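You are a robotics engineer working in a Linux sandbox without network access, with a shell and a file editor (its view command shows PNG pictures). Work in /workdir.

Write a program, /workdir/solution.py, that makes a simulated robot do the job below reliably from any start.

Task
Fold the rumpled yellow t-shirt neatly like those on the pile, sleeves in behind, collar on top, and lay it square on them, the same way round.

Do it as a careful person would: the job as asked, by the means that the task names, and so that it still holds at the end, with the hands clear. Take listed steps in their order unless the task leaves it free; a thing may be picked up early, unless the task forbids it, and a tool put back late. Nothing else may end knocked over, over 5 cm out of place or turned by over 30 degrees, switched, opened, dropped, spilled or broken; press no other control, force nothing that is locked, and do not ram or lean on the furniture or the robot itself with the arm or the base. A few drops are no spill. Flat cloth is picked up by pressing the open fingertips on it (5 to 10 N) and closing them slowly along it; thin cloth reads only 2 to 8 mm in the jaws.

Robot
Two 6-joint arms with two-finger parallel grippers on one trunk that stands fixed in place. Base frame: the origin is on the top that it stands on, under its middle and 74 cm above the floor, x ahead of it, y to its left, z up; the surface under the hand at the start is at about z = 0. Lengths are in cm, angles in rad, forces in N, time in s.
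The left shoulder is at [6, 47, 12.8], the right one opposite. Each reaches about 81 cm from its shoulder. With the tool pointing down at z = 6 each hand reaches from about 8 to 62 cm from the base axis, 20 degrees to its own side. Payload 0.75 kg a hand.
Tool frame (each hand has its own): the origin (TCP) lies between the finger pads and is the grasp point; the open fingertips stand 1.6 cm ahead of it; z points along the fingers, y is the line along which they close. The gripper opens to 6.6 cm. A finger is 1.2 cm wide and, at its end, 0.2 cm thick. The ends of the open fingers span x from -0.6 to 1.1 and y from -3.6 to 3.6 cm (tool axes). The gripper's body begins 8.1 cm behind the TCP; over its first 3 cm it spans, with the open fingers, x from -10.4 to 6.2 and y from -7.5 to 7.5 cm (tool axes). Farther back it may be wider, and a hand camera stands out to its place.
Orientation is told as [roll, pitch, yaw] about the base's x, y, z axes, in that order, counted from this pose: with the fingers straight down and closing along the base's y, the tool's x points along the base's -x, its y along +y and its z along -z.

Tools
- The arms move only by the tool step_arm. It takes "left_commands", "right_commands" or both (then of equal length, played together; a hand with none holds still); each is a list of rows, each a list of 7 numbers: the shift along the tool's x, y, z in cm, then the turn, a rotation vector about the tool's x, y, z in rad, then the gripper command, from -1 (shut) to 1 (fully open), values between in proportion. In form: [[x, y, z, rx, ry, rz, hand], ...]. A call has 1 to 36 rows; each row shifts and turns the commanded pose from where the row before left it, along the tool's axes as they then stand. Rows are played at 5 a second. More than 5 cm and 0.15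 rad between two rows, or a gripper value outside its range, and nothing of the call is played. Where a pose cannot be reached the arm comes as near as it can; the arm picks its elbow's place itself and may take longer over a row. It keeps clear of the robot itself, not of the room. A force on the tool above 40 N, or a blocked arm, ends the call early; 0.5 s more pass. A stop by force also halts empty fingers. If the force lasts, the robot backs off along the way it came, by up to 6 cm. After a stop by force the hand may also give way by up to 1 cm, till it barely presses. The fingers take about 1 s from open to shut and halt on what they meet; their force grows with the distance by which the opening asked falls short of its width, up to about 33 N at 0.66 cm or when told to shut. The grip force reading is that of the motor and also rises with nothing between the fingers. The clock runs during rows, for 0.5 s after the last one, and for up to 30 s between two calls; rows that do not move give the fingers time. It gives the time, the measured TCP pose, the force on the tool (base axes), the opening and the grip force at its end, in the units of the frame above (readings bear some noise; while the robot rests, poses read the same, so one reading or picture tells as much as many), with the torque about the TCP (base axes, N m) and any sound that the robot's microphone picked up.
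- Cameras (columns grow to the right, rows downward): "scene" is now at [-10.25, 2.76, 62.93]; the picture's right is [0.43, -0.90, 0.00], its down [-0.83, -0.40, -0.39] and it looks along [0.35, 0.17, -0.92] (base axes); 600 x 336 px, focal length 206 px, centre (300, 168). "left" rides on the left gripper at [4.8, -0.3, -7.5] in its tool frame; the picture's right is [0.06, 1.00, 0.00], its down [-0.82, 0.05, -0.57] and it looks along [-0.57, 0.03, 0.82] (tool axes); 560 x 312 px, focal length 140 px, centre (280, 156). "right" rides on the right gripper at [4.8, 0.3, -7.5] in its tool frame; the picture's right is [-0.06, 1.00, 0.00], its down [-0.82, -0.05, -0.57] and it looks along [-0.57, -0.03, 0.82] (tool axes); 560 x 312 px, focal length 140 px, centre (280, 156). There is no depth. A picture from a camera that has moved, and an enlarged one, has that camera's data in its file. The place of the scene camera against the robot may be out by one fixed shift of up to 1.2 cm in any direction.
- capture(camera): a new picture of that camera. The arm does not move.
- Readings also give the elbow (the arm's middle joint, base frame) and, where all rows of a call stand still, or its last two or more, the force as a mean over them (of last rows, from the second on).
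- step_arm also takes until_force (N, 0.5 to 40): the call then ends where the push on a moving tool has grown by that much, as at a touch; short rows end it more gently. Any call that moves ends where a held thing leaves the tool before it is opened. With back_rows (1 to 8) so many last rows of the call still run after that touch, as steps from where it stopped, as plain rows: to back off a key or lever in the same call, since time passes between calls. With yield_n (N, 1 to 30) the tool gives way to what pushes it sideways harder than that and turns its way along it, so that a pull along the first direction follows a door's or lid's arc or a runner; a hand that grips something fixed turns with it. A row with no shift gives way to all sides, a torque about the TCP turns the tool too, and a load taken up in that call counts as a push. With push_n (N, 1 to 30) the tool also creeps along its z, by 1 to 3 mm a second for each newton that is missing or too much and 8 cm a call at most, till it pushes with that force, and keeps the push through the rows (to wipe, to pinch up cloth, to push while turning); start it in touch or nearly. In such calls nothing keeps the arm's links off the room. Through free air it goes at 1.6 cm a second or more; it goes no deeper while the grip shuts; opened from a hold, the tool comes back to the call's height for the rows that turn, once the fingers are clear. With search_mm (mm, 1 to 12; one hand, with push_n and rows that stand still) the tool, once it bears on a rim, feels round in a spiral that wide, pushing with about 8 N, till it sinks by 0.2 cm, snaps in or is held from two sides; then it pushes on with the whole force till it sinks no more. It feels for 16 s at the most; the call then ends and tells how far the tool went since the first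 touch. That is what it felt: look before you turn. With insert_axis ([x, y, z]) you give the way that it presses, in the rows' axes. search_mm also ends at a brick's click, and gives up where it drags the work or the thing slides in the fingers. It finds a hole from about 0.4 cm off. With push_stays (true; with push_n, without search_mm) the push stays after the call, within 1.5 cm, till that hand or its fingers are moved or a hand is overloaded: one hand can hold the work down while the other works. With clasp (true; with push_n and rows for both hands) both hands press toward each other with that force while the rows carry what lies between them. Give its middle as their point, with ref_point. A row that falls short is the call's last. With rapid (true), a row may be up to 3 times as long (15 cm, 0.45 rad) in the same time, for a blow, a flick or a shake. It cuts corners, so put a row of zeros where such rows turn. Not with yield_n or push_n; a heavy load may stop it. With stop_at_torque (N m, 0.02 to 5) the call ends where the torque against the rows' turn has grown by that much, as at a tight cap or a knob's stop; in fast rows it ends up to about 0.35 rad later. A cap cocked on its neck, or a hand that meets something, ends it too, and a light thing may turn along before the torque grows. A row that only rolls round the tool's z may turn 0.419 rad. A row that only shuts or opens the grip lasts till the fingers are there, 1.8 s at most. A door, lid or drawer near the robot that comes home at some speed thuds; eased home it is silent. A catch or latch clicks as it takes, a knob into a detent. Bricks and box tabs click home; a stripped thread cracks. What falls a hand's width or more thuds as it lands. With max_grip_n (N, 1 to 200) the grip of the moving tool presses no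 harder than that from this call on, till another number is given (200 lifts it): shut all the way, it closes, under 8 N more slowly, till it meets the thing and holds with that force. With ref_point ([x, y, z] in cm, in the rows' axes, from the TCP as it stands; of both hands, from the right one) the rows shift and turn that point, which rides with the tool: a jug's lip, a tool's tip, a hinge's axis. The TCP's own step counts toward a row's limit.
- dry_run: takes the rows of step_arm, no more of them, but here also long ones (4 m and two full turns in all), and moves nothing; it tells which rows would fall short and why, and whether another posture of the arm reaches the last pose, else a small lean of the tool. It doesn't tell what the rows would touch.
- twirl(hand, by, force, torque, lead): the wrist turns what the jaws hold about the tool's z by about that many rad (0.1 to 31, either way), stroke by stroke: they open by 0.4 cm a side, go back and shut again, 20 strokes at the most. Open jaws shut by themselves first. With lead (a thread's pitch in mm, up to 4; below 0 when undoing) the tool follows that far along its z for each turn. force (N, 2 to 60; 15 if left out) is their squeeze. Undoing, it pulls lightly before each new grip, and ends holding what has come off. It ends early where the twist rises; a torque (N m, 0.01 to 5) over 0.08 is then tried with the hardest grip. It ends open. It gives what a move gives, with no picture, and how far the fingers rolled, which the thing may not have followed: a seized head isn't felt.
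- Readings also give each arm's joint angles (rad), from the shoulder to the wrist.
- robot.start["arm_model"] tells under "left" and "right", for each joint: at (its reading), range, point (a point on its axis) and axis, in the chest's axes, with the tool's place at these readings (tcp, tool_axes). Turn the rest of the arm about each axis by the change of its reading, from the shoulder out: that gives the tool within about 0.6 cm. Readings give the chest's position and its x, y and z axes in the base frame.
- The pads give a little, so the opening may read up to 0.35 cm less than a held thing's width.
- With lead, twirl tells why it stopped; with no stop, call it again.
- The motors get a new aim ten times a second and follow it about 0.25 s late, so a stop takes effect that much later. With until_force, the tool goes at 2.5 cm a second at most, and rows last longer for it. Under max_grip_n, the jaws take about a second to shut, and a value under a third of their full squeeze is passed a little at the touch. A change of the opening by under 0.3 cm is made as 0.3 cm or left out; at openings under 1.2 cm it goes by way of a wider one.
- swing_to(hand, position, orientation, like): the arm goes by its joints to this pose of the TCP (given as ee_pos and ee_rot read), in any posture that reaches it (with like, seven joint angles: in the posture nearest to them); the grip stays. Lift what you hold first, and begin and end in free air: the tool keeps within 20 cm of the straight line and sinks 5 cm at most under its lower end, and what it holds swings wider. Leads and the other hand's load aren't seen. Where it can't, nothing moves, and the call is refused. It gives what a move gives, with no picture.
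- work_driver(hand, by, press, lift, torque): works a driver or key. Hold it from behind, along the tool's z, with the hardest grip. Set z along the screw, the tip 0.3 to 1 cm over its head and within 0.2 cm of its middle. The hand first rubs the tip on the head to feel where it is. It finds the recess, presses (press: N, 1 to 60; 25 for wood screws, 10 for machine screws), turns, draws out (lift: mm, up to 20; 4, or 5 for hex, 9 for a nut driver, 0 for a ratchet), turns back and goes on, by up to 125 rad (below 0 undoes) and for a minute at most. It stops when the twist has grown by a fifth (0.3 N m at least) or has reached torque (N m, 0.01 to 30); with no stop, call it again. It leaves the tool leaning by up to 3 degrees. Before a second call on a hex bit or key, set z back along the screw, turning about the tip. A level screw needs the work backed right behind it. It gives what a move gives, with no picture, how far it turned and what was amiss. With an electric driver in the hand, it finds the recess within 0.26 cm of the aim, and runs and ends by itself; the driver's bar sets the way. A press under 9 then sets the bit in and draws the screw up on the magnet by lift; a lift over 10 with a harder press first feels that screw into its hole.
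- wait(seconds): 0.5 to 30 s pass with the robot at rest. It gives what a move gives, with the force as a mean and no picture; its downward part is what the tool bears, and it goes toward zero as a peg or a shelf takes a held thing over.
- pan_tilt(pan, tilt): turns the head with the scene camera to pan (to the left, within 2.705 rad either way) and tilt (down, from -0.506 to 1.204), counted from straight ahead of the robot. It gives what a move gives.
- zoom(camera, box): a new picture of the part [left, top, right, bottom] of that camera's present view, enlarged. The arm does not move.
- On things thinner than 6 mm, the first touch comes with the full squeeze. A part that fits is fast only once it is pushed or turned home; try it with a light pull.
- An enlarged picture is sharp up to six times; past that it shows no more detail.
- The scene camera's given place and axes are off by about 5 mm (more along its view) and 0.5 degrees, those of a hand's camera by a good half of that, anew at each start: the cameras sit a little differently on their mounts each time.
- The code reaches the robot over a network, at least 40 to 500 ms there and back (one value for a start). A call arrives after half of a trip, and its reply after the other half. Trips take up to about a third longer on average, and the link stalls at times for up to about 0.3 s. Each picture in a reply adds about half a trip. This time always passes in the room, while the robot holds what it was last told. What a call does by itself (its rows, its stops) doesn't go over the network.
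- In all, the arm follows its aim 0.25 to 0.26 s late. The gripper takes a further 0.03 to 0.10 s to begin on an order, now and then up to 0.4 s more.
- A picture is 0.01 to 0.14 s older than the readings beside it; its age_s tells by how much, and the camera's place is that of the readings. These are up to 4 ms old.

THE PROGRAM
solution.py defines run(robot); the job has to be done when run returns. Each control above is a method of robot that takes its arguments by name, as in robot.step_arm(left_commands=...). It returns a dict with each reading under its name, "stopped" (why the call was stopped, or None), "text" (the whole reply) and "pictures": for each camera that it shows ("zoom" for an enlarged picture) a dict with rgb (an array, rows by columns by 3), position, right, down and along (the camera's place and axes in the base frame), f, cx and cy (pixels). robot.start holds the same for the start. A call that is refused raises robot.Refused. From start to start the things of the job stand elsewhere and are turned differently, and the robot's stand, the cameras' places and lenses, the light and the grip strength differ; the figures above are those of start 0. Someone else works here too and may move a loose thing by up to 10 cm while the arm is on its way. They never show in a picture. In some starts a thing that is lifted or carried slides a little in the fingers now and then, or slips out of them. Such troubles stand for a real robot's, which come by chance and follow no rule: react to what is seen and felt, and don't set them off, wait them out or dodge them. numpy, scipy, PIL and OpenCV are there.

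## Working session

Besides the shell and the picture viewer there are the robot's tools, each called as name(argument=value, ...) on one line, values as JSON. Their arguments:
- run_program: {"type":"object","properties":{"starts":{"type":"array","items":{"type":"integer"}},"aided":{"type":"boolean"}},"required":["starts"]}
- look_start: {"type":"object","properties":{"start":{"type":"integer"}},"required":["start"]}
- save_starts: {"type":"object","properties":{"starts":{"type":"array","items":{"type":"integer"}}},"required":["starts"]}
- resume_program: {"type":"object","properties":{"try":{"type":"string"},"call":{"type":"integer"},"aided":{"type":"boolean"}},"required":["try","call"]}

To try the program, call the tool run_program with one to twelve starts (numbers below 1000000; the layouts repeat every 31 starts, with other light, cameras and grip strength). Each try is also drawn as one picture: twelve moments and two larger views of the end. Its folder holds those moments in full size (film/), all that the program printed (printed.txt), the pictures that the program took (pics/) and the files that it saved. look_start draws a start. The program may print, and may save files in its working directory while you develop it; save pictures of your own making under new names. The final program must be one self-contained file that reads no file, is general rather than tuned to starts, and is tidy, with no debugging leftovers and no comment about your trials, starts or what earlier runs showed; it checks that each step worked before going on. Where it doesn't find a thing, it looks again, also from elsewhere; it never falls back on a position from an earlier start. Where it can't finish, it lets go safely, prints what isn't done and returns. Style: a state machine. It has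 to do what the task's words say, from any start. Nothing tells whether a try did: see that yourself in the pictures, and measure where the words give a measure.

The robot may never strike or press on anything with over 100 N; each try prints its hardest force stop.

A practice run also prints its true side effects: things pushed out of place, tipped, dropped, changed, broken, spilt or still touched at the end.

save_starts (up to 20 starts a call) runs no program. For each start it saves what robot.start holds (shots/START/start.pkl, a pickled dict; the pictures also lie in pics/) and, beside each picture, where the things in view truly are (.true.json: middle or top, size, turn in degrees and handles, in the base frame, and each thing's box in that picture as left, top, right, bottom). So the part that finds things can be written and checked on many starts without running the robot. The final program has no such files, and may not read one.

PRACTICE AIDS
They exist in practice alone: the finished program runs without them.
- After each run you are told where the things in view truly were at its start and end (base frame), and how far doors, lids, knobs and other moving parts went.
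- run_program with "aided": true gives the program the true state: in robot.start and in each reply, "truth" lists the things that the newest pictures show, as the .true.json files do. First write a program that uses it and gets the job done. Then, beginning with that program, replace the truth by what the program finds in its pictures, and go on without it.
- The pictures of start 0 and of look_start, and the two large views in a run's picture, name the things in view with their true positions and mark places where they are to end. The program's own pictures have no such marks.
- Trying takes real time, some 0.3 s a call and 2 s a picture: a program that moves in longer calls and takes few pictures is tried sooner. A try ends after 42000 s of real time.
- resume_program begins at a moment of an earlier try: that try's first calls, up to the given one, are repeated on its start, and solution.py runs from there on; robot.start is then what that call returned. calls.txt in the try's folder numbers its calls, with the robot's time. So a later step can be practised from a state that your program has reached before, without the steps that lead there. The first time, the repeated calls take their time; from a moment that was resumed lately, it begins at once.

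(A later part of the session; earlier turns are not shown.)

```bash
cd /workdir; cat src/i_job.py
```

```text
# ---------------------------------------------------------------- the job

class State(enum.Enum):
    CALIBRATE = "calibrate"
    ASSESS = "assess"
    SHAKE_OUT = "shake_out"
    LAY_BY_SHOULDERS = "lay_by_shoulders"
    LAY_BY_HEM = "lay_by_hem"
    FOLD_FIRST_SIDE = "fold_first_side"
    FOLD_SECOND_SIDE = "fold_second_side"
    FOLD_IN_HALF = "fold_in_half"
    SHIFT_PACKET = "shift_packet"
    LAY_ON_PILE = "lay_on_pile"
    CHECK_PILE = "check_pile"
    TAKE_OFF_PILE = "take_off_pile"
    RECOVER = "recover"
    DONE = "done"
    GIVE_UP = "give_up"


class Job:
    """The state machine: each state is a method that returns the next one."""

    TIME_LIMIT, LAST_RESTART, MOST_SETBACKS, MOST_REFOLDS, WORST_PLAN = 900.0, 560.0, 12, 3, 80.0
    HEAD_POSES = ((Eyes.PAN, Eyes.TILT), (0.6, 1.15), (-0.6, 1.15), (0.0, 0.85))
    THICKNESS = {State.FOLD_SECOND_SIDE: 0.8, State.FOLD_IN_HALF: 1.4}
    SHAKING = (State.SHAKE_OUT, State.TAKE_OFF_PILE)
    FOLDING = (State.FOLD_SECOND_SIDE, State.FOLD_IN_HALF, State.SHIFT_PACKET, State.LAY_ON_PILE)
    FOLD_OPENING, STRETCH, SLACK = 3.2, 1.1, 0.2
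    FIRST_MARGINS, SECOND_MARGINS, HEM_RISE = (-0.1, -0.4), (0.2, -0.2), 0.72
    RELEASE, SWEEP = 1.5, 3.0
    HALF_OPENING, HALF_INSET, HALF_SURPLUS = 3.6, 2.0, 0.9
    SPREAD, DROOP, LANDINGS = 0.8, 0.65, ((0.0, 1.0, 0.0), (4.0, 0.8, 0.0), (10.0, 0.8, 1.0), (20.0, 0.65, 1.3))
    TOP_HEIGHT, TOP_PRINT = Pile.HEIGHT + 2.6, np.array([0.0, -3.0])

    def __init__(self, robot):
        self.robot = robot
        self.arms = Arms(robot)
        self.hands = Hands(self.arms)
        self.eyes = Eyes(robot)
        self.survey = self.sight = None
        self.collar = self.hem = self.trunk = self.laid_in = None
        self.folded, self.sides_to_fold = (), ()
        self.last_move = None
        self.shakes = self.lays = self.refolds = self.scoops = self.setbacks = 0

    def run(self, state=State.CALIBRATE):
        while state not in (State.DONE, State.GIVE_UP):
            try:
                state = getattr(self, state.value)()
            except (Setback, self.robot.Refused) as setback:
                print(f"{state.value}: {setback}")
                state = self._after(setback, state)
        getattr(self, state.value)()

    def _after(self, setback, state):
        """A shirt that lies out of the hands' reach is laid elsewhere; after other setbacks they are freed first."""
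        self.setbacks += 1
        if self.setbacks > self.MOST_SETBACKS:
            return State.GIVE_UP
        if not isinstance(setback, OutOfReach) or state in self.SHAKING or any(map(self.arms.holds_cloth, SIDES)):
            return State.RECOVER
        self.sides_to_fold = (1, -1)
        return State.FOLD_FIRST_SIDE if state in self.FOLDING[:2] else State.SHAKE_OUT

    # ---- looking

    def calibrate(self):
        """Finds how the scene camera sits by looking at the shut fingertips."""
        eyes, sightings = self.eyes, []
        eyes.turn_head()
        self.hands.go(Hands.REST, dict.fromkeys(SIDES, 0.0))
        backdrop = eyes.capture()
        for x, y, tilt in ((18, 28, 0.6), (45, 25, 0.1)):
            self.hands.go({side: outward(side, (x, y * SIGN[side], 11), tilt) for side in SIDES})
            for side in SIDES:
                tip, axes = self.arms.pose(side)
                picture = eyes.enlarge(tip, 7)
                pixel = fingertip_pixel(View(picture), backdrop, tip, axes)
                if pixel is not None:
                    sightings.append((picture, tip, pixel))
        if len(sightings) > 1:
            eyes.correction = camera_correction(sightings)[0]
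        eyes.calibrated = True
        return State.ASSESS

    def look(self, height):
        """Finds the pile, the table and the shirt, turning the head elsewhere for what does not show."""
        eyes = self.eyes
        self.hands.park()
        self.sight = None
        for index, head in enumerate(self.HEAD_POSES):
            if index:
                eyes.turn_head(*head)
            eyes.capture()
            eyes.find_pile()
            if eyes.pile is not None:
                if self.survey is None or eyes.pile.shift_from(self.survey.pile) > 2:
                    eyes.table = Table(eyes.overview)
                    self.survey = Survey(eyes)
                self.sight = eyes.find_shirt(height)
            if self.sight is not None:
                break
        if index:
            eyes.turn_head()
            eyes.capture()
        if eyes.pile is None:
            raise Setback("the pile is nowhere to be seen")

    def assess(self):
        """Looks at how the shirt lies and chooses the next move."""
        self.look(self.THICKNESS.get(self.last_move, CLOTH_HEIGHT))
        if self.sight is None:
            raise Setback("the shirt is nowhere to be seen")
        state = None
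        if self.folded:
            state = self._judge_packet() if self.last_move is State.FOLD_IN_HALF else None
            state = state or self._judge_folds()
        if state is None:
            self.folded = ()
            state = self._judge_spread()
        return State.GIVE_UP if self.arms.reading["time"] > self.TIME_LIMIT and state not in self.FOLDING else state

    def _late(self):
        """Whether there is no time left to begin afresh."""
        return self.arms.reading["time"] > self.LAST_RESTART

    def _judge_spread(self):
        sight, silhouette, former = self.sight, self.sight.silhouette, self.collar
        hems = likely_hems(silhouette)
        self.collar = sight.collar_above_print(10) or sight.neck_opposite(hems)
        if self.collar is not None:
            self.trunk = trunk = sight.trunk(self.collar)
            self.sides_to_fold = [way for way, side in trunk.sides.items() if side.seen]
            faults = [(LENGTH - trunk.length) / 2.4, (2 * HALF_WIDTH - trunk.width(-31)) / 4.2,
                      abs(trunk.frame.local(sight.print_middle)[0]) / 2.0, sight.wrinkles(trunk) / 25]
            faults += [edge.roughness / 0.8 for edge in (trunk.hem, *trunk.sides.values())]
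            if trunk.hem.seen and self.sides_to_fold and max(faults) < 1 + 0.4 * max(self.lays - 2, 0):
                return State.FOLD_FIRST_SIDE
        elif silhouette.area > 750:
            self.collar = self._find_collar(former)
        if self.collar is not None and silhouette.distance(self.collar.world(lattice((-12.5, 12.5), [-4]))).max() > 2.5:
            self.collar = None
        if self.last_move in (State.LAY_BY_SHOULDERS, State.LAY_BY_HEM):
            expected = self.laid_in.world((0, -LENGTH))
            hems = [(doubt - 5 * (np.linalg.norm(frame.origin - expected) < 9), frame, width) for doubt, frame, width in hems]
        self.hem = min(hems, key=lambda hem: hem[0], default=None)
        hem_shows = self.hem is not None and self.hem[0] < 3.5
        if self.lays >= 5 or not (hem_shows or self.collar is not None):
            return State.SHAKE_OUT
        by_hem = self.collar is None or (self.last_move is State.LAY_BY_SHOULDERS and self.lays >= 2 and hem_shows)
        return State.LAY_BY_HEM if by_hem else State.LAY_BY_SHOULDERS

    def _find_collar(self, former):
        """The collar of a shirt whose print does not show; a poorer likeness will do where the last move should have left it."""
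        expected = [] if former is None else [former.origin]
        if self.last_move is State.SHAKE_OUT:
            expected += [self.laid_in.world(DIAGONAL.local((0, 0)) * (way, 1)) for way in (1, -1)]
        for error, collar in self.sight.collars():
            if error < (0.42 if any(np.linalg.norm(collar.origin - spot) < 8 for spot in expected) else 0.26):
                return collar
        return None

    def _judge_folds(self):
        """The next move for a shirt that has been folded, or None if it has to be spread out again."""
        neck = self.sight.neck(self.laid_in.angle)
        if neck is None:
            return None
        self.trunk = trunk = self.sight.trunk(neck, self.folded)
        open_sides = [way for way in (1, -1) if way not in self.folded]
        if trunk.length < 39 or trunk.hem.roughness > 1.5 or self.refolds >= self.MOST_REFOLDS:
            return None
        rolled = any(trunk.sides[way].roughness > 0.9 or abs(trunk.sides[way].slope) > 0.16 for way in open_sides)
        if rolled and self.refolds:
            return None
        if rolled or self.sight.wrinkles(trunk) > 45 + 15 * self.refolds:
            self.refolds, self.sides_to_fold = self.refolds + 1, self.folded
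            return State.FOLD_FIRST_SIDE
        faults = {way: max(abs(trunk.reach(way, -5) - CREASE) / 2.1, abs(trunk.reach(way, -40) - HEM_CREASE) / 3.0,
                           trunk.sides[way].bulge / 1.3) for way in self.folded}
        worst = max(faults.values())
        if not open_sides:
            worst = max(worst, abs(trunk.width(-5) - 2 * CREASE) / 1.9, (trunk.width(-40) - 2 * CREASE) / 2.2,
                        abs(trunk.reach(1, -5) - trunk.reach(-1, -5)) / 3.8)
        if worst < 1 + 0.2 * self.refolds:
            return State.FOLD_SECOND_SIDE if open_sides else State.FOLD_IN_HALF
        self.refolds += 1
        self.sides_to_fold = open_sides or [min(faults, key=faults.get)]
        return State.FOLD_FIRST_SIDE

    def _judge_packet(self):
        """The next move if the shirt lies folded in half and fit for the pile, else None."""
        neck = self.sight.neck(self.laid_in.angle)
        if neck is None:
            return None
        self.trunk = trunk = self.sight.trunk(neck, self.folded)
        faults = [abs(trunk.top + trunk.length - 2 * Pile.HALF_SIZE[1]) / 2.6, abs(trunk.hem.slope) / 0.15]
        faults += [abs(trunk.width(v) - 2 * Pile.HALF_SIZE[0]) / 2.4 for v in (-4, -18)]
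        faults += [side.bulge / 1.4 for side in trunk.sides.values()]
        if max(faults) > (2 if self._late() else 1) or self.scoops >= 4:
            return None
        stay, = self.survey.packet(trunk.frame, self._inside_creases(GRIP_FROM_FOLD - trunk.length, 0), np.zeros((1, 2)))
        cramped = min(map(cost_of, self._shifts().values())) < stay
        return State.SHIFT_PACKET if cramped and self.scoops < 3 else State.LAY_ON_PILE

    # ---- spreading the shirt out

    def _cheapest(self, options, kind=Plan):
        """The plan, and what goes with it, of the least awkward option: a cost, the arguments of a plan and more."""
        total, best = math.inf, None
        for cost, arguments, *more in sorted(options, key=cost_of):
            if cost < total:
                plan = kind(self.eyes.pile, *arguments)
                if cost + plan.cost < total and plan.cost < self.WORST_PLAN:
                    total, best = cost + plan.cost, (plan, *more)
        if best is None:
            raise OutOfReach("the hands cannot work there")
        return best

    def shake_out(self):
        """Spreads the shirt out anew, beginning with a corner that stands out."""
        silhouette = self.sight.silhouette
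        radii = np.linalg.norm(silhouette.outline - silhouette.centre, axis=1)
        tips = sorted(tips_of(silhouette), key=lambda tip: -np.roll(radii, 20 - tip[0])[:41].mean())
        if not tips:
            raise Setback("no corner of the shirt shows")
        index, inwards, _ = tips[max(self.shakes - 1, 0) % min(3, len(tips))]
        return self._shake_from([Pinch(silhouette.outline[index] + 2.3 * inwards, heading(inwards) + QUARTER, 0.4, 0.7)])

    def take_off_pile(self):
        """Spreads a shirt that lies badly on the pile out anew, beginning with a shoulder if its print tells where."""
        frame, middle = self.eyes.pile.frame, self.sight.print_middle
        spots = [(0, 0)] if middle is None else [np.clip(frame.local(middle) + (way * 6, 10), -8, 8) for way in (1, -1)]
        return self._shake_from([Pinch(frame.world(spot), frame.angle, Pile.HEIGHT + 1.0, 0.2) for spot in spots])

    def _shake_from(self, corners):
        """Hangs the shirt from one of these corners, takes its lowest corner too and lays it out between the two."""
        self.shakes, self.lays, self.refolds, self.collar, self.folded = self.shakes + 1, 0, 0, None, ()
        first, trail = self._draw_trail(corners)
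        self.eyes.capture()
        sight = self.eyes.find_shirt()
        if sight is None:
            raise Setback("the trailing shirt does not show")
        cloth = sight.silhouette.grid.points()[sight.silhouette.mask]
        tip = cloth[trail.local(cloth)[:, 1].argmin()]
        inwards = unit(cloth[np.linalg.norm(cloth - tip, axis=1) < 4].mean(0) - tip)
        pinch = Pinch(tip + 2.0 * inwards, heading(inwards) + QUARTER, strictness=1)
        span = min(np.linalg.norm(self.arms.place(first) - pinch.point) + 4, 51)
        second, options = OTHER[first], []
        for way in (1, -1):
            spots = across((way * span / 2, 0), first)
            cost, frame = self.survey.diagonal(first, way)
            legs = hang_and_lay({first: self.arms.aim[first][0], second: pinch.point},
                                {side: frame.world(spot) for side, spot in spots.items()}, frame.v, DIAGONAL_SLOPE)
            options.append((cost, ({first: self.arms.aim[first], second: pinch}, legs, 0.3), frame))
        plan, self.laid_in = self._cheapest(options)
        self.hands.pinch({second: plan.starts[second]}, 3.2)
        self.hands.carry(plan.legs[0], 4.0, rest=3)
        self.hands.carry(plan.legs[1], 3.5)
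        self.hands.let_go(SIDES)
        return State.ASSESS

    def _draw_trail(self, corners):
        """Lifts the shirt by one of these corners and draws it over the table; tells the hand and where."""
        options = []
        for side, pinch in itertools.product(SIDES, corners):
            cost, frame = self.survey.trail(side)
            lay = lay_points(frame.origin, frame.v, TRAIL_SLOPE)
            lift = np.array([pinch.point + 14 * UP, at_height((3 * pinch.point + lay[0]) / 4, 38 + pinch.point[2]), lay[0]])
            plan = {side: pinch}, [{side: lift}, {side: lay[1:]}], 0.1
            options.append((cost + 4 * (SIGN[side] * self.eyes.pile.frame.origin[1] > 0), plan, side, frame))
        plan, side, frame = self._cheapest(options)
        self.hands.pinch(plan.starts, 4.0)
        self.last_move = State.SHAKE_OUT
        self.hands.carry(plan.legs[0], 4.5, rest=3)
        self.hands.carry(plan.legs[1], 4.0)
        return side, frame

    def lay_by_shoulders(self):
        """Hangs the shirt from its shoulders and lays it down face up; a shaken-out one may cover its own print."""
        face_up = self.last_move is State.SHAKE_OUT or self.sight.area_of(self.sight.print, self.collar, (0, -14), (8, 9)) > 2
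        pinches = []
        for way in (1, -1):
            seam, inwards = np.array([way * 12.5, -2.8]), unit([-way * 0.45, -1])
            edge = self.collar.local(self.sight.silhouette.nearest_edge(self.collar.world(seam)))
            edge = seam if self.sight.silhouette.distance(self.collar.world(seam)) < -2 else edge
< truncated lines 289-290 >
...                      self.collar.angle - QUARTER + heading(inwards), strictness=2))
        return self._lay_sheet(State.LAY_BY_SHOULDERS, pinches, face_up)

    def lay_by_hem(self):
        """Hangs the shirt from the corners of its hem and lays it down face up."""
        _, frame, width = self.hem
        face_up = self.sight.area_of(self.sight.print, frame, (0, LENGTH - PRINT_DEPTH), (9, 9)) > 10
        pinches = [Pinch(frame.world((way * (width / 2 - 2.3), 1.7)), frame.angle, strictness=3) for way in (1, -1)]
        return self._lay_sheet(State.LAY_BY_HEM, pinches, face_up)

    def _lay_sheet(self, move, pinches, face_up):
        """Lifts the shirt by two pinches, the first on its right as it lies, and draws it out over the table."""
        spot, way = (SHOULDER_SPOT, 1) if move is State.LAY_BY_SHOULDERS else (CORNER_SPOT, -1)
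        options = []
        for hand in SIDES:
            starts = dict(zip((hand, OTHER[hand]), pinches if face_up else pinches[::-1]))
            points = {side: pinch.point for side, pinch in starts.items()}
            cost, frame = self.survey.sheet(spot, hand)
            cost += pair_cost({side: point[:2] for side, point in points.items()})
            ends = {side: frame.world(end) for side, end in across(spot, hand).items()}
            options.append((cost, (starts, hang_and_lay(points, ends, way * frame.v, SHEET_SLOPE), 0.7), frame))
        plan, frame = self._cheapest(options)
        self.hands.pinch(plan.starts, 3.2)
        self.last_move, self.laid_in, self.lays = move, frame, self.lays + 1
        self.hands.carry(plan.legs[0], 4.0, rest=3)
        self.hands.carry(plan.legs[1], 3.5)
        if face_up:
            self.hands.set_down(0.3)
            self.hands.spread_and_let_go(SIDES, 3.5)
        else:
            self.hands.let_go(SIDES, 3.2)
        return State.ASSESS

    # ---- folding

    def _crease_ends(self, way, top, hem, inset=3.0):
        """Where to pinch a crease that lies so far out at the shoulder and at the hem, in the trunk's frame."""
        shoulder = np.clip(self.trunk.top_at(way * top) - 2.0, TOP_PINCH - 1.5, TOP_PINCH + 0.8)
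        return np.array([way * top, shoulder]), np.array([way * hem, self.trunk.hem.at(way * hem) + inset])

    def _hem_crease(self, way):
        """How far out a side is to be creased at the hem, so that a pleat in the cloth cannot widen the strip."""
        return HEM_CREASE - np.clip(HALF_WIDTH - self.trunk.reach(way, -40), 0, 2)

    def fold_first_side(self):
        """Hangs the shirt from the crease of one side and lays it down over that side and its sleeve."""
        trunk, options = self.trunk, []
        for (way, top_hand), (cost, frame) in self.survey.strips.items():
            if way not in self.sides_to_fold:
                continue
            if way in self.folded:
                top, hem = self._crease_ends(way, trunk.reach(way, -5) - 1.2, trunk.reach(way, -40) - 1.2)
            else:
                top, hem = self._crease_ends(way, CREASE + self.FIRST_MARGINS[0], self._hem_crease(way) + self.FIRST_MARGINS[1])
            points = {top_hand: trunk.frame.world(top), OTHER[top_hand]: trunk.frame.world(hem)}
            spots = fold_spots(way, top_hand)
            spots[top_hand][1] += self.STRETCH / 2
            spots[OTHER[top_hand]][1] = spots[top_hand][1] - max(np.linalg.norm(top - hem), 35.5) - self.STRETCH
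            pinches = {side: Pinch(point, trunk.frame.angle + QUARTER, strictness=8) for side, point in points.items()}
            legs = hang_and_lay({side: pinch.point for side, pinch in pinches.items()},
                                {side: frame.world(spot) for side, spot in spots.items()}, way * frame.u, FIRST_FOLD_SLOPE)
            options.append((cost + pair_cost(points), (pinches, legs, 3.0), way, frame))
        plan, way, frame = self._cheapest(options)
        self.hands.pinch(plan.starts, self.FOLD_OPENING, ridges=2)
        self.last_move, self.folded, self.laid_in = State.FOLD_FIRST_SIDE, (way,), frame
        self.hands.carry(plan.legs[0], 3.5, rest=3)
        self.hands.lay(plan.legs[1], 2.8)
        self.hands.let_go(SIDES, self.RELEASE, self.SWEEP * way * frame.u)
        return State.ASSESS

    def fold_second_side(self):
        """Lifts the other crease just so far that its side swings under, and sets it down again."""
        trunk, first = self.trunk, self.folded[0]
        way, frame = -first, self.trunk.frame
        top = (3 * CREASE - trunk.reach(first, -5)) / 2
        ends = self._crease_ends(way, top + self.SECOND_MARGINS[0], self._hem_crease(way) + self.SECOND_MARGINS[1], 2.3)
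        shifts = [np.array([-way * self.SLACK, end * 0.4 * self.STRETCH]) for end in (1, -1)]
        options = []
        for spots, shift, scale in zip(both_ways(*ends), both_ways(*shifts), both_ways(1.0, self.HEM_RISE)):
            points = {side: frame.world(spot) for side, spot in spots.items()}
            pinches = {side: Pinch(point, frame.angle + QUARTER, strictness=8) for side, point in points.items()}
            legs = [{side: lay_points(frame.world(spots[side] + shift[side]), way * frame.u, (profile - (0, 1)) * scale[side] + (0, 1))
                     for side in SIDES} for profile in (SECOND_FOLD_RISE, SECOND_FOLD_SLOPE)]
            options.append((pair_cost(points), (pinches, legs, 3.0)))
        plan, = self._cheapest(options)
        self.hands.pinch(plan.starts, self.FOLD_OPENING, ridges=2)
        self.last_move, self.folded, self.laid_in = State.FOLD_SECOND_SIDE, (first, way), frame
        self.hands.carry(plan.legs[0], 2.8, rest=2)
        self.hands.lay(plan.legs[1], 2.5)
        self.hands.let_go(SIDES, self.RELEASE, self.SWEEP * way * frame.u)
        return State.ASSESS

    def _inside_creases(self, level, inset):
        """Spots so far inside the two creases at this level, shared out between the hands as the pile needs it."""
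        return {side: self.trunk.edge_at(way, level) - (way * inset, 0) for side, way in self.survey.edge_of.items()}

    def _abreast(self, frame, half_span, profile):
        """The ways on which the hands, to either side of a frame's middle line, follow a profile to its origin."""
        return {side: lay_points(frame.world((way * half_span, 0)), frame.v, profile) for side, way in self.survey.edge_of.items()}

    def fold_in_half(self):
        """Lifts the strip's middle and draws it over the hem, so that the hem's half rolls under the collar's."""
        frame, spots = self.trunk.frame, self._inside_creases(-self.trunk.length / 2 - self.HALF_SURPLUS, self.HALF_INSET)
        ends = {side: frame.world(spot + (0.3 * np.sign(spot[0]), -HALF_FOLD_TRAVEL)) for side, spot in spots.items()}
        legs = [{side: lay_points(ends[side], -frame.v, profile) for side in SIDES} for profile in (HALF_FOLD_RISE, HALF_FOLD_SLOPE)]
        pinches = {side: Pinch(frame.world(spot), frame.angle, 0.5, 12) for side, spot in spots.items()}
        plan, = self._cheapest([(0, (pinches, legs, 4.0))])
        self.hands.pinch(plan.starts, self.HALF_OPENING, ridges=1.8)
        self.last_move, self.laid_in, self.scoops = State.FOLD_IN_HALF, frame, 0
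        self.hands.carry(plan.legs[0], 2.5)
        self.hands.lay(plan.legs[1], 2.8, exact=2)
        self.hands.let_go(SIDES, self.RELEASE + 0.7, -self.SWEEP * frame.v)
        return State.ASSESS

    def _shifts(self):
        """For each hand, the best shift by which it could draw the folded shirt towards its own side: (cost, shift)."""
        trunk, best = self.trunk, {}
        creases, middles = (self._inside_creases(level, 0) for level in (GRIP_FROM_FOLD - trunk.length, -trunk.length / 2))
        for side, way in self.survey.edge_of.items():
            shifts = np.array([(way * pull, slant * pull) for pull in range(3, 15) for slant in np.linspace(-0.8, 0.8, 9)])
            costs = 1.5 + 0.1 * np.linalg.norm(shifts, axis=1) + self.survey.packet(trunk.frame, creases, shifts)
            costs += np.max([self.survey.shifted(trunk.frame, share * shifts).room_to_scoop(middles[side]) for share in (0, 0.5, 1)], 0)
            best[side] = costs.min(), shifts[costs.argmin()]
        return best

    def _edge_grips(self, level):
        """Where the hands are to pin the folded shirt as they scoop up its creases at this level."""
        frame = self.trunk.frame
        return {side: Pinch(frame.world(spot), heading(-self.survey.edge_of[side] * frame.u), 0.8)
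                for side, spot in self._inside_creases(level, self.hands.SCOOP_DEPTH).items()}

    def shift_packet(self):
        """Draws the folded shirt by one crease to where both hands have room beside it."""
        frame, grips, options = self.trunk.frame, self._edge_grips(-self.trunk.length / 2), []
        for side, (cost, shift) in self._shifts().items():
            start = grips[side].point
            end = start + at_height(frame.world(shift) - frame.origin, 0.0)
            drag = np.array([start + 1.5 * UP, end + 1.5 * UP, end + 0.5 * UP])
            options.append((cost, ({side: grips[side]}, [{side: drag}], self.survey.edge_of), side))
        plan, side = self._cheapest(options, EdgePlan)
        self.scoops += 1
        if self.hands.scoop(side, *plan.starts[side]):
            start, axes = plan.starts[side]
            self.hands.carry({side: [(self.arms.aim[side][0] + point - start, axes) for point, _ in plan.legs[0][side]]}, 2.0)
        self.hands.slide_out([side])
        return State.ASSESS

    def _landings(self, starts, half_span, level):
        """Ways from these points onto the pile: (cost, legs, droop). A short run, or an aim off its middle, spares reach."""
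        pile = self.eyes.pile.frame
        far = max(SIDES, key=lambda side: np.linalg.norm(SHOULDER[side][:2] - pile.origin))
        for cost, run, miss in self.LANDINGS:
            aim = pile.moved((0, level) + miss * unit(pile.local(SHOULDER[far])))
            lay = self._abreast(aim, half_span, PACKET_SLOPE * (run, 1) + (0, Pile.HEIGHT))
            legs = [lift_points(starts, {side: way[0] for side, way in lay.items()}, 4), {side: way[1:] for side, way in lay.items()}]
            yield cost, legs, self.DROOP * run ** 2

    def lay_on_pile(self):
        """Lifts the folded shirt by its creases near the fold and lays it on the pile, collar first."""
        trunk, grip_level, edge_of = self.trunk, GRIP_FROM_FOLD - self.trunk.length, self.survey.edge_of
        grips, spots = self._edge_grips(grip_level), self._inside_creases(grip_level, self.hands.SCOOP_DEPTH)
        half_span = abs(spots["left"][0] - spots["right"][0]) / 2 + self.SPREAD
        level = (trunk.length - trunk.top) / 2 + grip_level
        heights = np.linspace(4, PACKET_SLOPE[0, 1] + Pile.HEIGHT - 2, 3)
        rise = self._abreast(trunk.frame.moved(sum(spots.values()) / 2), half_span, np.stack([-0.012 * heights ** 2, heights], -1))
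        landings = self._landings({side: way[-1] for side, way in rise.items()}, half_span, level)
        plan, = self._cheapest([(cost, (grips, [rise, *legs], edge_of, droop)) for cost, legs, droop in landings], EdgePlan)
        for count, side in enumerate(SIDES, 1):
            if not self.hands.scoop(side, *plan.starts[side]):
                self.scoops += 1
                self.hands.slide_out(SIDES[:count])
                return State.ASSESS
        self.last_move, self.folded = State.LAY_ON_PILE, ()
        self.hands.carry(plan.legs[0], 3.0, rest=2)
        planned_for = self.eyes.pile
        self.eyes.capture()
        self.eyes.find_pile(0.35)
        if self.eyes.pile.shift_from(planned_for) > 2.0:
            landings = self._landings({side: self.arms.aim[side][0] for side in SIDES}, half_span, level)
            plan, = self._cheapest([(cost, (self.arms.aim, legs, edge_of, droop, plan.seats)) for cost, legs, droop in landings], EdgePlan)
        else:
            self.eyes.pile = planned_for
        self.hands.carry(plan.legs[-2], 2.6, rest=3)
        self.hands.lay(plan.legs[-1], 2.6, exact=len(PACKET_SLOPE) - 1)
        self.hands.settle({side: poses[-1][0] for side, poses in plan.legs[-1].items()})
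        self.hands.slide_out(SIDES)
        return State.CHECK_PILE

    def check_pile(self):
        """Looks whether the shirt lies smooth and square on the pile; if not, it is begun afresh while there is time."""
        self.hands.park()
        self.eyes.capture()
        beside = self.eyes.find_shirt()
        if beside is not None and beside.silhouette.area > 200:
            return State.ASSESS
        self.sight = self.eyes.look_at_pile(self.TOP_HEIGHT)
        if self.sight is None:
            raise Setback("the pile does not show")
        if self.sight.print_middle is not None and max(self._faults_on_pile()) < 1:
            return State.DONE
        return State.GIVE_UP if self._late() else State.TAKE_OFF_PILE

    def _faults_on_pile(self):
        """How far the top shirt is warped, shifted, turned and beyond the pile's edges; 1 is as much as will do."""
        pile, silhouette = self.eyes.pile, self.sight.silhouette
        mark, warp = self.sight.fit_print(pile.frame.angle)
        room = self.eyes.shadow(pile.corners(0.25, self.TOP_HEIGHT - 0.5), silhouette.grid, self.TOP_HEIGHT)
        return [warp / 0.36, *np.abs(pile.frame.local(mark.origin) - self.TOP_PRINT) / (2.0, 2.2),
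                abs(mark.angle - pile.frame.angle) / 0.25, room.distance(silhouette.outline).max() / 2.3]

    # ---- ending

    def _free_hands(self):
        """Sets down what hangs from the hands, opens them and takes them to their rest."""
        arms = self.arms
        arms.resync()
        holding = [side for side in SIDES if arms.holds_cloth(side) and arms.place(side)[2] > 17]
        spot = self.survey.floor.middle if self.survey is not None else None
        keeper = min(holding, key=lambda side: reach_cost(side, spot), default=None)
        for side in sorted(SIDES, key=lambda side: side == keeper):
            if side == keeper:
                with contextlib.suppress(Setback):
                    self.hands.go({side: outward(side, at_height(spot, max(arms.place(side)[2], 30)), 0.5)})
                    arms.move({side: [(at_height(spot, 9), None)]})
                arms.resync()
            self.hands.withdraw(side)

    def recover(self):
        self._free_hands()
        if not self.eyes.calibrated:
            return State.CALIBRATE
        return State.CHECK_PILE if self.last_move is State.LAY_ON_PILE else State.ASSESS

    def done(self):
        print("The shirt lies folded on the pile.")

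    def give_up(self):
        try:
            if any(self.arms.holds_cloth(side) for side in SIDES):
                self._free_hands()
        except (Setback, self.robot.Refused) as setback:
            print(f"The hands could not be cleared: {setback}")
        print("Not done: the shirt does not lie neatly folded on the pile.")


def run(robot):
    Job(robot).run()
```

```bash
cd /workdir; cat src/g_hands.py src/f_plan.py
```

```text
# ---------------------------------------------------------------- handling cloth

class Hands:
    """Pinches cloth, carries it and lets go of it."""

    TRAVEL_HEIGHT, HOVER_HEIGHT = 13.0, 2.6
    PINCH_FORCE, SPREAD_FORCE, DRIFT = 8.0, 4.0, 0.4
    SCOOP_FORCE, SCOOP_DEPTH, SCOOP_BIAS, ROCK, PACKET = 9.0, 4.3, 0.01, 0.3, 1.0
    LAYER, PACKET_LAYERS = 0.078, 7
    REST = {side: outward(side, (33, 47 * SIGN[side], 24), 0.0) for side in SIDES}

    def __init__(self, arms):
        self.arms = arms

    def _route(self, side, point, axes):
        """A way to a pose above the things on the table, turning the wrist the way that is free."""
        start, start_axes = self.arms.aim[side]
        start = at_height(start, max(start[2], self.TRAVEL_HEIGHT))
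        end = at_height(point, max(point[2] + 2, self.TRAVEL_HEIGHT) if point[2] < self.TRAVEL_HEIGHT else point[2])
        middle = (start + end) / 2
        middle[0] = max(middle[0], min(20.0, 34.0 - abs(middle[1])))
        middle += detour(side, middle)
        twists = [wrapped(yaw_of(each) - bearing(side, place)) for place, each in ((start, start_axes), (end, axes))]
        lean = (lean_of(start_axes) + lean_of(axes)) / 2
        halfway = turn(lean) @ tool_axes(bearing(side, middle) + sum(twists) / 2, 0.0)
        return [(start, start_axes), (middle, halfway), (end, axes), (point, axes)]

    def go(self, poses, openings=None):
        self.arms.move({side: self._route(side, *pose) for side, pose in poses.items()}, openings=openings)

    def park(self):
        """Takes the hands out of the camera's view, keeping most of their twist."""
        poses = {}
        for side in SIDES:
            (point, axes), rest = self.arms.aim[side], self.REST[side][0]
            if np.linalg.norm(point - rest) > 1:
                twist = np.clip(wrapped(yaw_of(axes) - bearing(side, point)), -1.6, 1.6)
                poses[side] = rest, tool_axes(bearing(side, rest) + twist, 0.0)
        if poses:
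            self.go(poses)

    def _short_of(self, poses, width):
        return {side: pose for side, pose in poses.items() if not self.arms.holds_cloth(side) or self.arms.width(side) < width}

    def pinch(self, poses, opening, ridges=1):
        """Pinches so many layers up into a ridge; a hand that gets too few tries again, wider and harder."""
        arms = self.arms
        self.go({side: (point + self.HOVER_HEIGHT * UP, axes) for side, (point, axes) in poses.items()},
                dict.fromkeys(poses, opening))
        for attempt in range(3):
            if attempt:
                self.spread_and_let_go(poses, opening)
                opening = min(opening + 0.8, FULL_OPENING)
                arms.move({side: [(arms.aim[side][0] + 1.5 * UP, None)] for side in poses})
                arms.move({side: [(point + self.HOVER_HEIGHT * UP, axes)] for side, (point, axes) in poses.items()},
                          2.0, dict.fromkeys(poses, opening))
            self._touch({side: point for side, (point, _) in poses.items()})
            self._press(poses, self.PINCH_FORCE + 2 * attempt + 0.4 * ridges)
            arms.work_fingers(dict.fromkeys(poses, 0.0), 3 + round(opening / 2))
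            arms.flush()
            poses = self._short_of(poses, (1.8 * ridges - 1.15) * self.LAYER)
            if not poses:
                return
        raise Setback("the fingers did not catch the cloth")

    @staticmethod
    def _fingers(axes):
        """For a tool that is rolled over a crease: the way from its lower finger to the upper one, and into the cloth."""
        upwards = np.sign(axes[2, 1]) * axes[:, 1]
        return upwards, unit(at_height(upwards + axes[:, 2], 0.0))

    def scoop(self, side, point, axes):
        """Pins folded cloth at a point with the inner finger, while the outer one sweeps its edge up against it.

        The hand first rocks from one finger to the other to feel at which roll both bear. It rolls on
        as they close, so that the outer one stays on the table, and ends with the given axes. Tells
        whether it holds all the layers.
        """
        arms = self.arms
        upwards = self._fingers(axes)[0]
        away, last_roll = unit(np.cross(upwards, axes[:, 2])), math.atan2(upwards[2], -axes[2, 2])

        def posed(gap, roll):
            rolled = turn((last_roll - min(roll, last_roll)) * away) @ axes
            return point - gap / 2 * self._fingers(rolled)[0], rolled

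        start, rolled = posed(FULL_OPENING, self.ROCK)
        self.go({side: (start + (self.HOVER_HEIGHT + 2.5) * UP, rolled)}, {side: FULL_OPENING})
        arms.move({side: [(start + (self.HOVER_HEIGHT + 1) * UP, None)]})
        self._touch({side: start + 1.7 * UP})
        heights, aims = [], []
        for roll in (self.ROCK, 0.0):
            arms.queue({side: [(arms.aim[side][0], posed(FULL_OPENING, roll)[1])]})
            self._press([side], self.SCOOP_FORCE)
            arms.flush()
            heights.append(arms.place(side)[2])
            aims.append(arms.aim[side][0])
        level = np.clip(self.ROCK / 2 + (heights[1] - heights[0]) / FULL_OPENING + self.SCOOP_BIAS, 0.05, self.ROCK)
        offset = aims[0] - (self.ROCK - level) * FULL_OPENING / 2 * UP - posed(FULL_OPENING, level)[0]
        for gap in np.linspace(FULL_OPENING, self.PACKET, 9):
            place, rolled = posed(gap, level + math.asin(self.PACKET / gap) - math.asin(self.PACKET / FULL_OPENING))
            arms.queue({side: [(place + offset, rolled)]}, openings={side: gap})
        for _ in range(2):
            arms.work_fingers({side: 0.0}, 2)
        arms.flush()
        return arms.holds_cloth(side) and arms.width(side) > self.PACKET_LAYERS * self.LAYER

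    def slide_out(self, sides):
        """Opens the upper fingers and draws the lower ones out from under the creases."""
        ways = {side: self._fingers(self.arms.aim[side][1]) for side in sides}
        self.arms.work_fingers(dict.fromkeys(sides, 1.6), 2, {side: 0.5 * upwards for side, (upwards, _) in ways.items()})
        self.arms.pause(sides, 1)
        self.arms.work_fingers(dict.fromkeys(sides, 4.0), 4,
                               {side: 1.4 * upwards - 4.5 * inwards + 1.2 * UP for side, (upwards, inwards) in ways.items()})
        self._lift_off(sides)

    def _touch(self, points):
        """Lowers the hovering fingertips onto the cloth, allowing for their lag and their drift from the shoulder."""
        arms = self.arms
        points = {side: point - at_height(self.DRIFT * direction(bearing(side, point)), 0.0) for side, point in points.items()}
        if max(np.linalg.norm(arms.lag(side)[:2]) for side in points) > 1.0:
            arms.move({side: [(at_height(point - arms.lag(side), arms.aim[side][0][2] - 0.7), None)]
                       for side, point in points.items()})
        arms.move({side: [(point - arms.lag(side) + rise * UP, None) for rise in (0.9, -0.1 - 5 * give(side, point))]
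                   for side, point in points.items()}, 1.5)

    def _press(self, sides, force):
        """Feels its way down till the fingertips bear on something, and queues the rest of the push."""
        arms = self.arms
        for attempt in range(4):
            arms.queue({side: [(arms.aim[side][0] - UP * np.clip(
                (force - arms.push(side)) * give(side, arms.aim[side][0]), -0.3, 1.0), None)] for side in sides})
            if attempt == 3 or all(arms.push(side) > 0.35 * force for side in sides):
                return arms.pause(sides, 1)
            arms.flush()

    def carry(self, leg, speed, rest=0):
        """Takes the held cloth along a leg of a plan, lets it come to rest and makes sure that it is still held."""
        self.arms.queue(leg, speed)
        self.arms.pause(leg, rest)
        self.arms.flush()
        if not all(self.arms.holds_cloth(side) for side in leg):
            raise Setback("the cloth slipped out of the fingers")

    def lay(self, leg, speed, exact=1):
        """Carries along a leg, making up for the joints' lag on so many of its last points."""
        count = len(leg["left"])
        if count > exact:
            self.carry({side: poses[:-exact] for side, poses in leg.items()}, speed)
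        for first in range(count - exact, count, 2):
            lags = {side: np.clip(self.arms.lag(side), -2.5, 2.5) for side in leg}
            self.carry({side: [(point - lags[side], axes) for point, axes in poses[first:first + 2]]
                        for side, poses in leg.items()}, speed if first + 2 < count else min(speed, 2.0))

    def settle(self, points):
        """Corrects what the hands' last move has left over."""
        errors = {side: np.clip(self.arms.place(side) - point, -1.5, 1.5) for side, point in points.items()}
        if max(map(np.linalg.norm, errors.values())) > 0.5:
            self.arms.queue({side: [(self.arms.aim[side][0] - error, None)] for side, error in errors.items()}, 1.0)

    def let_go(self, sides, opening=3.5, sweep=(0.0, 0.0)):
        """Opens and lifts the fingers, which first sweep the pinched ridge flat if asked."""
        self.arms.work_fingers(dict.fromkeys(sides, opening), 2)
        self.arms.pause(sides, 2)
        self._lift_off(sides, sweep)

    def _lift_off(self, sides, sweep=(0.0, 0.0)):
        arms = self.arms
        swept = {side: arms.aim[side][0] + at_height(sweep, 0.0) for side in sides}
        arms.queue({side: [(point, None), (point + 3 * UP - 2 * arms.aim[side][1][:, 2], None)]
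                    for side, point in swept.items()}, 2.0)
        arms.flush()

    def withdraw(self, side):
        """Opens a hand wherever it has got to and takes it to its rest by the joints."""
        arms = self.arms
        arms.work_fingers({side: 3.5}, 2)
        arms.pause([side], 2)
        with contextlib.suppress(Setback):
            arms.move({side: [(at_height(arms.aim[side][0], max(arms.aim[side][0][2], self.TRAVEL_HEIGHT)), None)]})
        arms.resync()
        arms.swing(side, *self.REST[side])

    def set_down(self, height):
        """Queues the lowering of both hands till their fingertips bear lightly on something at this height."""
        arms = self.arms
        arms.queue({side: [(arms.aim[side][0] - (arms.place(side)[2] - height + self.SPREAD_FORCE * give(
            side, arms.aim[side][0])) * UP, None)] for side in SIDES}, 1.0)

    def spread_and_let_go(self, sides, opening, shift=(0.0, 0.0)):
        """Opens fingers whose tips bear on the cloth, which draws the pinched ridge out again, and lifts them."""
        self.arms.work_fingers(dict.fromkeys(sides, opening), 3 + round(opening / 2), dict.fromkeys(sides, at_height(shift, 0.0)))
        self.arms.pause(sides, 1)
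        self._lift_off(sides)


# ---------------------------------------------------------------- planning

TWIST_STEP = math.radians(10)
TWISTS = TWIST_STEP * np.arange(-14, 15)
TILTS = np.radians(np.arange(-30, 51, 5))
LEANS = turn([(0, 0, 0)] + [angle * at_height(direction(azimuth), 0.0) for angle in np.radians(np.arange(12, 100, 12))
                            for azimuth in np.radians(np.arange(0, 360, 20))])


def pose_costs(side, point, axes, pile, partner=None):
    """How awkward poses are: out of reach, or near the post, the pile, the table or the other hand."""
    span, stoop, bend, forearm = arm_posture(side, point + 1.0 * UP, axes)
    roll = np.arctan2((forearm * axes[..., 1]).sum(-1), -(forearm * axes[..., 0]).sum(-1))
    cost = 8 * excess(span - WRIST_REACH + 0.3) + 0.1 * excess(span - 55) + 1000 * excess(stoop - STOOP + 0.02)
    cost += 100 * excess(bend - WRIST_BEND + 0.08)
    sideways = unit(np.cross(UP, forearm))
    droop = (np.cross(sideways, forearm) * axes[..., 2]).sum(-1)
    cost += 30 * excess(0.3 - droop) + 30 * excess(np.abs(roll) - 2.5)
    hull = point + np.swapaxes(axes @ GRIPPER_HULL.T, -1, -2)
    arm = (point - HAND * axes[..., 2])[..., None, :] - forearm[..., None, :] * np.array([[0], [9], [18]])
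    cost += 0.2 * excess(16 - np.linalg.norm(arm[..., 0, :2] - SHOULDER[side][:2], axis=-1))
    gap = np.minimum(post_distance(hull).min(-1), post_distance(arm).min(-1) - 3.5)
    cost += 0.5 * excess(5 - gap) + 15 * excess(2.8 - gap)
    cost += 5 * excess(1 - hull[..., 2].min(-1))
    if pile.distance(point) < 25 and point[2] < 25:
        cost += 5 * excess(2 - np.maximum(pile.distance(hull), hull[..., 2] - Pile.HEIGHT).min(-1))
    if partner is not None:
        middle = (point[:2] + partner[:2]) / 2
        cost += 3 * excess(((hull[..., :2] - middle) @ unit(partner[:2] - middle)).max(-1) + 2.0)
    return cost + (1.0 if point[2] < 10 else 0.3) * (1 + axes[..., 2, 2]) + (point[2] < 10) * 2 * axes[..., 2, 1] ** 2


class Pinch:
    """Where the fingers are to pinch, and the heading of the line along which they close."""

    def __init__(self, point, closing, height=0.3, strictness=4.0):
        self.point, self.closing, self.strictness = at_height(point, height), closing, strictness


class Plan:
    """Poses for one hand or two along legs of points, so that the cloth in the fingers is twisted little.

    A hand starts with a Pinch or from the pose in which it holds cloth already. A leg gives each
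    hand an array of points.
    """

    def __init__(self, pile, starts, legs, twist_cost=1.0):
        self.pile, self.twist_cost, sides = pile, twist_cost, list(starts)
        first = {side: start.point if isinstance(start, Pinch) else start[0] for side, start in starts.items()}
        lines = {side: np.vstack([first[side]] + [leg[side] for leg in legs]) for side in sides}
        ends = np.cumsum([0] + [len(leg[sides[0]]) for leg in legs])
        self.cost, poses = 0.0, {}
        for side in sides:
            cost, axes = self._axes_along(side, starts[side], lines[side], lines.get(OTHER[side]))
            self.cost += cost
            poses[side] = list(zip(lines[side], axes))
        self.starts = {side: poses[side][0] for side in sides}
        self.legs = [{side: poses[side][a + 1:b + 1] for side in sides} for a, b in zip(ends, ends[1:])]

    def _axes_along(self, side, start, points, partners):
        """Chooses first the yaw at each point and then the lean, each time for the whole way at once."""
        pinching = isinstance(start, Pinch)
        if partners is None:
            partners, turns = [None] * len(points), np.zeros(len(points))
        else:
            turns = np.unwrap([heading(between) for between in partners - points])
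        natural = (start.closing - QUARTER if pinching else yaw_of(start[1])) + turns - turns[0]
        bearings = np.unwrap([bearing(side, point) for point in points])
        yaws = list((bearings + wrapped(natural - bearings, TWIST_STEP))[:, None] + TWISTS)
        options = [LEANS @ tool_axes(yaw[:, None], 0.0) for yaw in yaws]
        if pinching:
            options[0] = tool_axes(yaws[0][:, None], TILTS)
            first = start.strictness * wrapped(yaws[0] - natural[0], math.pi) ** 2 + 0.15 * TWISTS ** 2
        else:
            yaws[0] = bearings[:1] + wrapped(natural[0] - bearings[0])
            options[0], first = start[1][None, None], 0.0
        costs = [pose_costs(side, *stop) for stop in zip(points, options, itertools.repeat(self.pile), partners)]
        twists = [after - before[:, None] for before, after in zip(yaws, yaws[1:])]
        total, chosen = cheapest_chain(
            [first + costs[0].min(1)] + [0.35 * (cost.min(1) + 0.05 * TWISTS ** 2) for cost in costs[1:]],
            [3 * self.twist_cost * (twist - shared) ** 2 + 50 * excess(np.abs(twist) - 1)
             for twist, shared in zip(twists, np.diff(turns))])
        options = [option[index] for option, index in zip(options, chosen)]
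        _, leans = cheapest_chain([cost[index] * (1 if k else 4) for k, (cost, index) in enumerate(zip(costs, chosen))],
                                  [6 * (1 - before[..., 2] @ after[..., 2].T) for before, after in zip(options, options[1:])])
        return total, [option[index] for option, index in zip(options, leans)]


class EdgePlan(Plan):
    """Poses for hands that hold folded cloth by its creases, each with one finger under it.

    A tool scoops rolled over its crease, and swivelled a little if its arm needs that. From there it
    rolls on about the crease and pitches by up to droop as the cloth comes to hang, but it keeps the
    crease from toeing in, which would buckle the fold. edge_of tells for each hand whether it holds
    the shirt's right crease (1) or its left one (-1); seats tells how hands sit that hold it already.
    """

    SEATS = [(swivel, turn(swivel * UP) @ turn((0, -math.radians(32), 0)) @ tool_axes(yaw, 0.0))
             for swivel in np.radians([-24, -12, 0, 12, 24]) for yaw in (QUARTER, -QUARTER)]
    ROLL, PITCH, TOE = np.radians(np.mgrid[0:57:14, -75:16:15, -12:25:6].reshape(3, -1))

    def __init__(self, pile, starts, legs, edge_of, droop=0.0, seats=None):
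        self.edge_of, self.droop, self.seats = edge_of, droop, dict(seats or {})
        super().__init__(pile, starts, legs)

    def _axes_along(self, side, start, points, partners):
        edge = self.edge_of[side]
        bends = (turn(np.outer(self.PITCH, (-edge, 0, 0))) @ turn(np.outer(self.TOE, -edge * UP))
                 @ turn(np.outer(self.ROLL, (0, -1, 0))))
        hanging = np.clip((points[:, 2] - points[-1, 2]) / 6, 0, 1)
        strains = [(10 + 20 * (share == 0)) * (self.PITCH + self.droop * share) ** 2 + 3 * (self.ROLL - 0.25) ** 2
                   + (3 - 2 * share) * (15 * (self.TOE + 0.08) ** 2 + 30 * excess(self.TOE)) for share in hanging]
        if partners is None:
            partners, headings = [None] * len(points), [start.closing] * len(points)
            strains = [100 * (self.PITCH ** 2 + self.TOE ** 2 + self.ROLL ** 2)] * len(points)
        else:
            headings = [heading(between) for between in partners - points]
        chains = []
        for swivel, seat in [self.seats[side]] if side in self.seats else self.SEATS:
            options = [turn(angle * UP) @ bends @ seat for angle in headings]
            options[0] = (turn(headings[0] * UP) @ seat if isinstance(start, Pinch) else start[1])[None]
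            costs = [0.35 * pose_costs(side, point, option, self.pile, partner)
                     for point, option, partner in zip(points, options, partners)]
            costs = [3 * costs[0] + 15 * swivel ** 2] + [cost + 0.35 * strain for cost, strain in zip(costs[1:], strains[1:])]
            steps = [3 - before.reshape(-1, 9) @ after.reshape(-1, 9).T for before, after in zip(options, options[1:])]
            total, chosen = cheapest_chain(costs, [3 * step + 20 * excess(step - 1) for step in steps])
            chains.append((total, [option[index] for option, index in zip(options, chosen)], (swivel, seat)))
        total, axes, self.seats[side] = min(chains, key=cost_of)
        return total, axes


def cost_of(option):
    return option[0]


def cheapest_chain(costs, step_costs):
    """One choice from each list of costs, so that they and the steps between them cost least: (cost, choices)."""
    total, came_from = costs[0], []
    for cost, step in zip(costs[1:], step_costs):
        ways = total[:, None] + step
        came_from.append(ways.argmin(0))
        total = ways.min(0) + cost
    chosen = [total.argmin()]
    for links in reversed(came_from):
        chosen.insert(0, links[chosen[0]])
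    return float(total.min()), chosen


def slope_down(length, drag, end_height=1.2):
    """The profile, as (way still to go, height), on which hanging cloth of this length is laid down."""
    share = np.linspace(0, 1, 9)
    return np.stack([(length + drag) * (1 - share), end_height + (length + 2.5 - end_height) * (1 - share ** 1.35)], -1)


def lay_points(spot, way, profile):
    """The points of a hand that follows a profile along a way and ends above spot."""
    return at_height(np.asarray(spot)[:2] - profile[:, :1] * way, profile[:, 1])


def post_gap(side, points, height):
    """How far ahead of the post an arm passes on its way to points at this height; negative if it passes behind."""
    shoulder = SHOULDER[side][:2]
    offset = points[..., :2] - shoulder
    post = POST_FOOT[:2] + np.multiply.outer((height + 8) / POST_TOP[2], (POST_TOP - POST_FOOT)[:2]) - shoulder
    share = np.clip((offset * post).sum(-1) / ((offset * offset).sum(-1) + 1e-6), 0, 1)
    nearest = share[..., None] * offset - post
    return np.linalg.norm(nearest, axis=-1) * np.where((share < 1) & (nearest[..., 0] < 0), -1, 1)


def detour(side, points):
    """The shifts that take points out of the zone above the shoulder and keep the arm off the post."""
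    offset = points[..., :2] - SHOULDER[side][:2]
    shift = unit(offset) * np.maximum(20 - np.linalg.norm(offset, axis=-1, keepdims=True), 0)
    shift[..., 0] += 1.2 * np.maximum(15 - post_gap(side, points, points[..., 2]), 0)
    return at_height(shift, 0.0)


def with_detour(ways, weights):
    """The ways of two hands, shifted alike as far as either of them needs it."""
    left, right = (detour(side, ways[side]) for side in SIDES)
    shift = np.where(np.abs(left) > np.abs(right), left, right) * np.reshape(weights, (-1, 1))
    return {side: way + shift for side, way in ways.items()}


def lift_points(starts, ends, count=6):
    """Ways on which two hands rise early, turn about each other and keep the cloth between them spread."""
    share = np.linspace(0, 1, count + 1)[1:]
    first, last = (pair["left"] - pair["right"] for pair in (starts, ends))
    angles = heading(first) + share ** 1.5 * wrapped(heading(last) - heading(first))
    spans = np.interp(share, (0, 1), (np.linalg.norm(first[:2]), np.linalg.norm(last[:2])))
    start, end = sum(starts.values()) / 2, sum(ends.values()) / 2
    middles = start + (end - start) * np.stack([share ** 1.5, share ** 1.5, 1 - (1 - share) ** 2], -1)
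    ways = {side: middles + at_height(SIGN[side] * spans[:, None] / 2 * direction(angles), 0.0) for side in SIDES}
    return with_detour(ways, np.minimum(3 * (1 - share), 1))


def hang_and_lay(starts, ends, way, profile):
    """Two legs: from the pinches up into a hang, and from there down along a profile to the ends."""
    lay = {side: lay_points(ends[side], way, profile) for side in SIDES}
    raised = {side: at_height(starts[side], max(starts[side][2], 3) + 1) for side in SIDES}
    lift = lift_points(raised, {side: lay[side][0] for side in SIDES})
    return [{side: np.vstack([raised[side], lift[side]]) for side in SIDES}, {side: lay[side][1:] for side in SIDES}]
```

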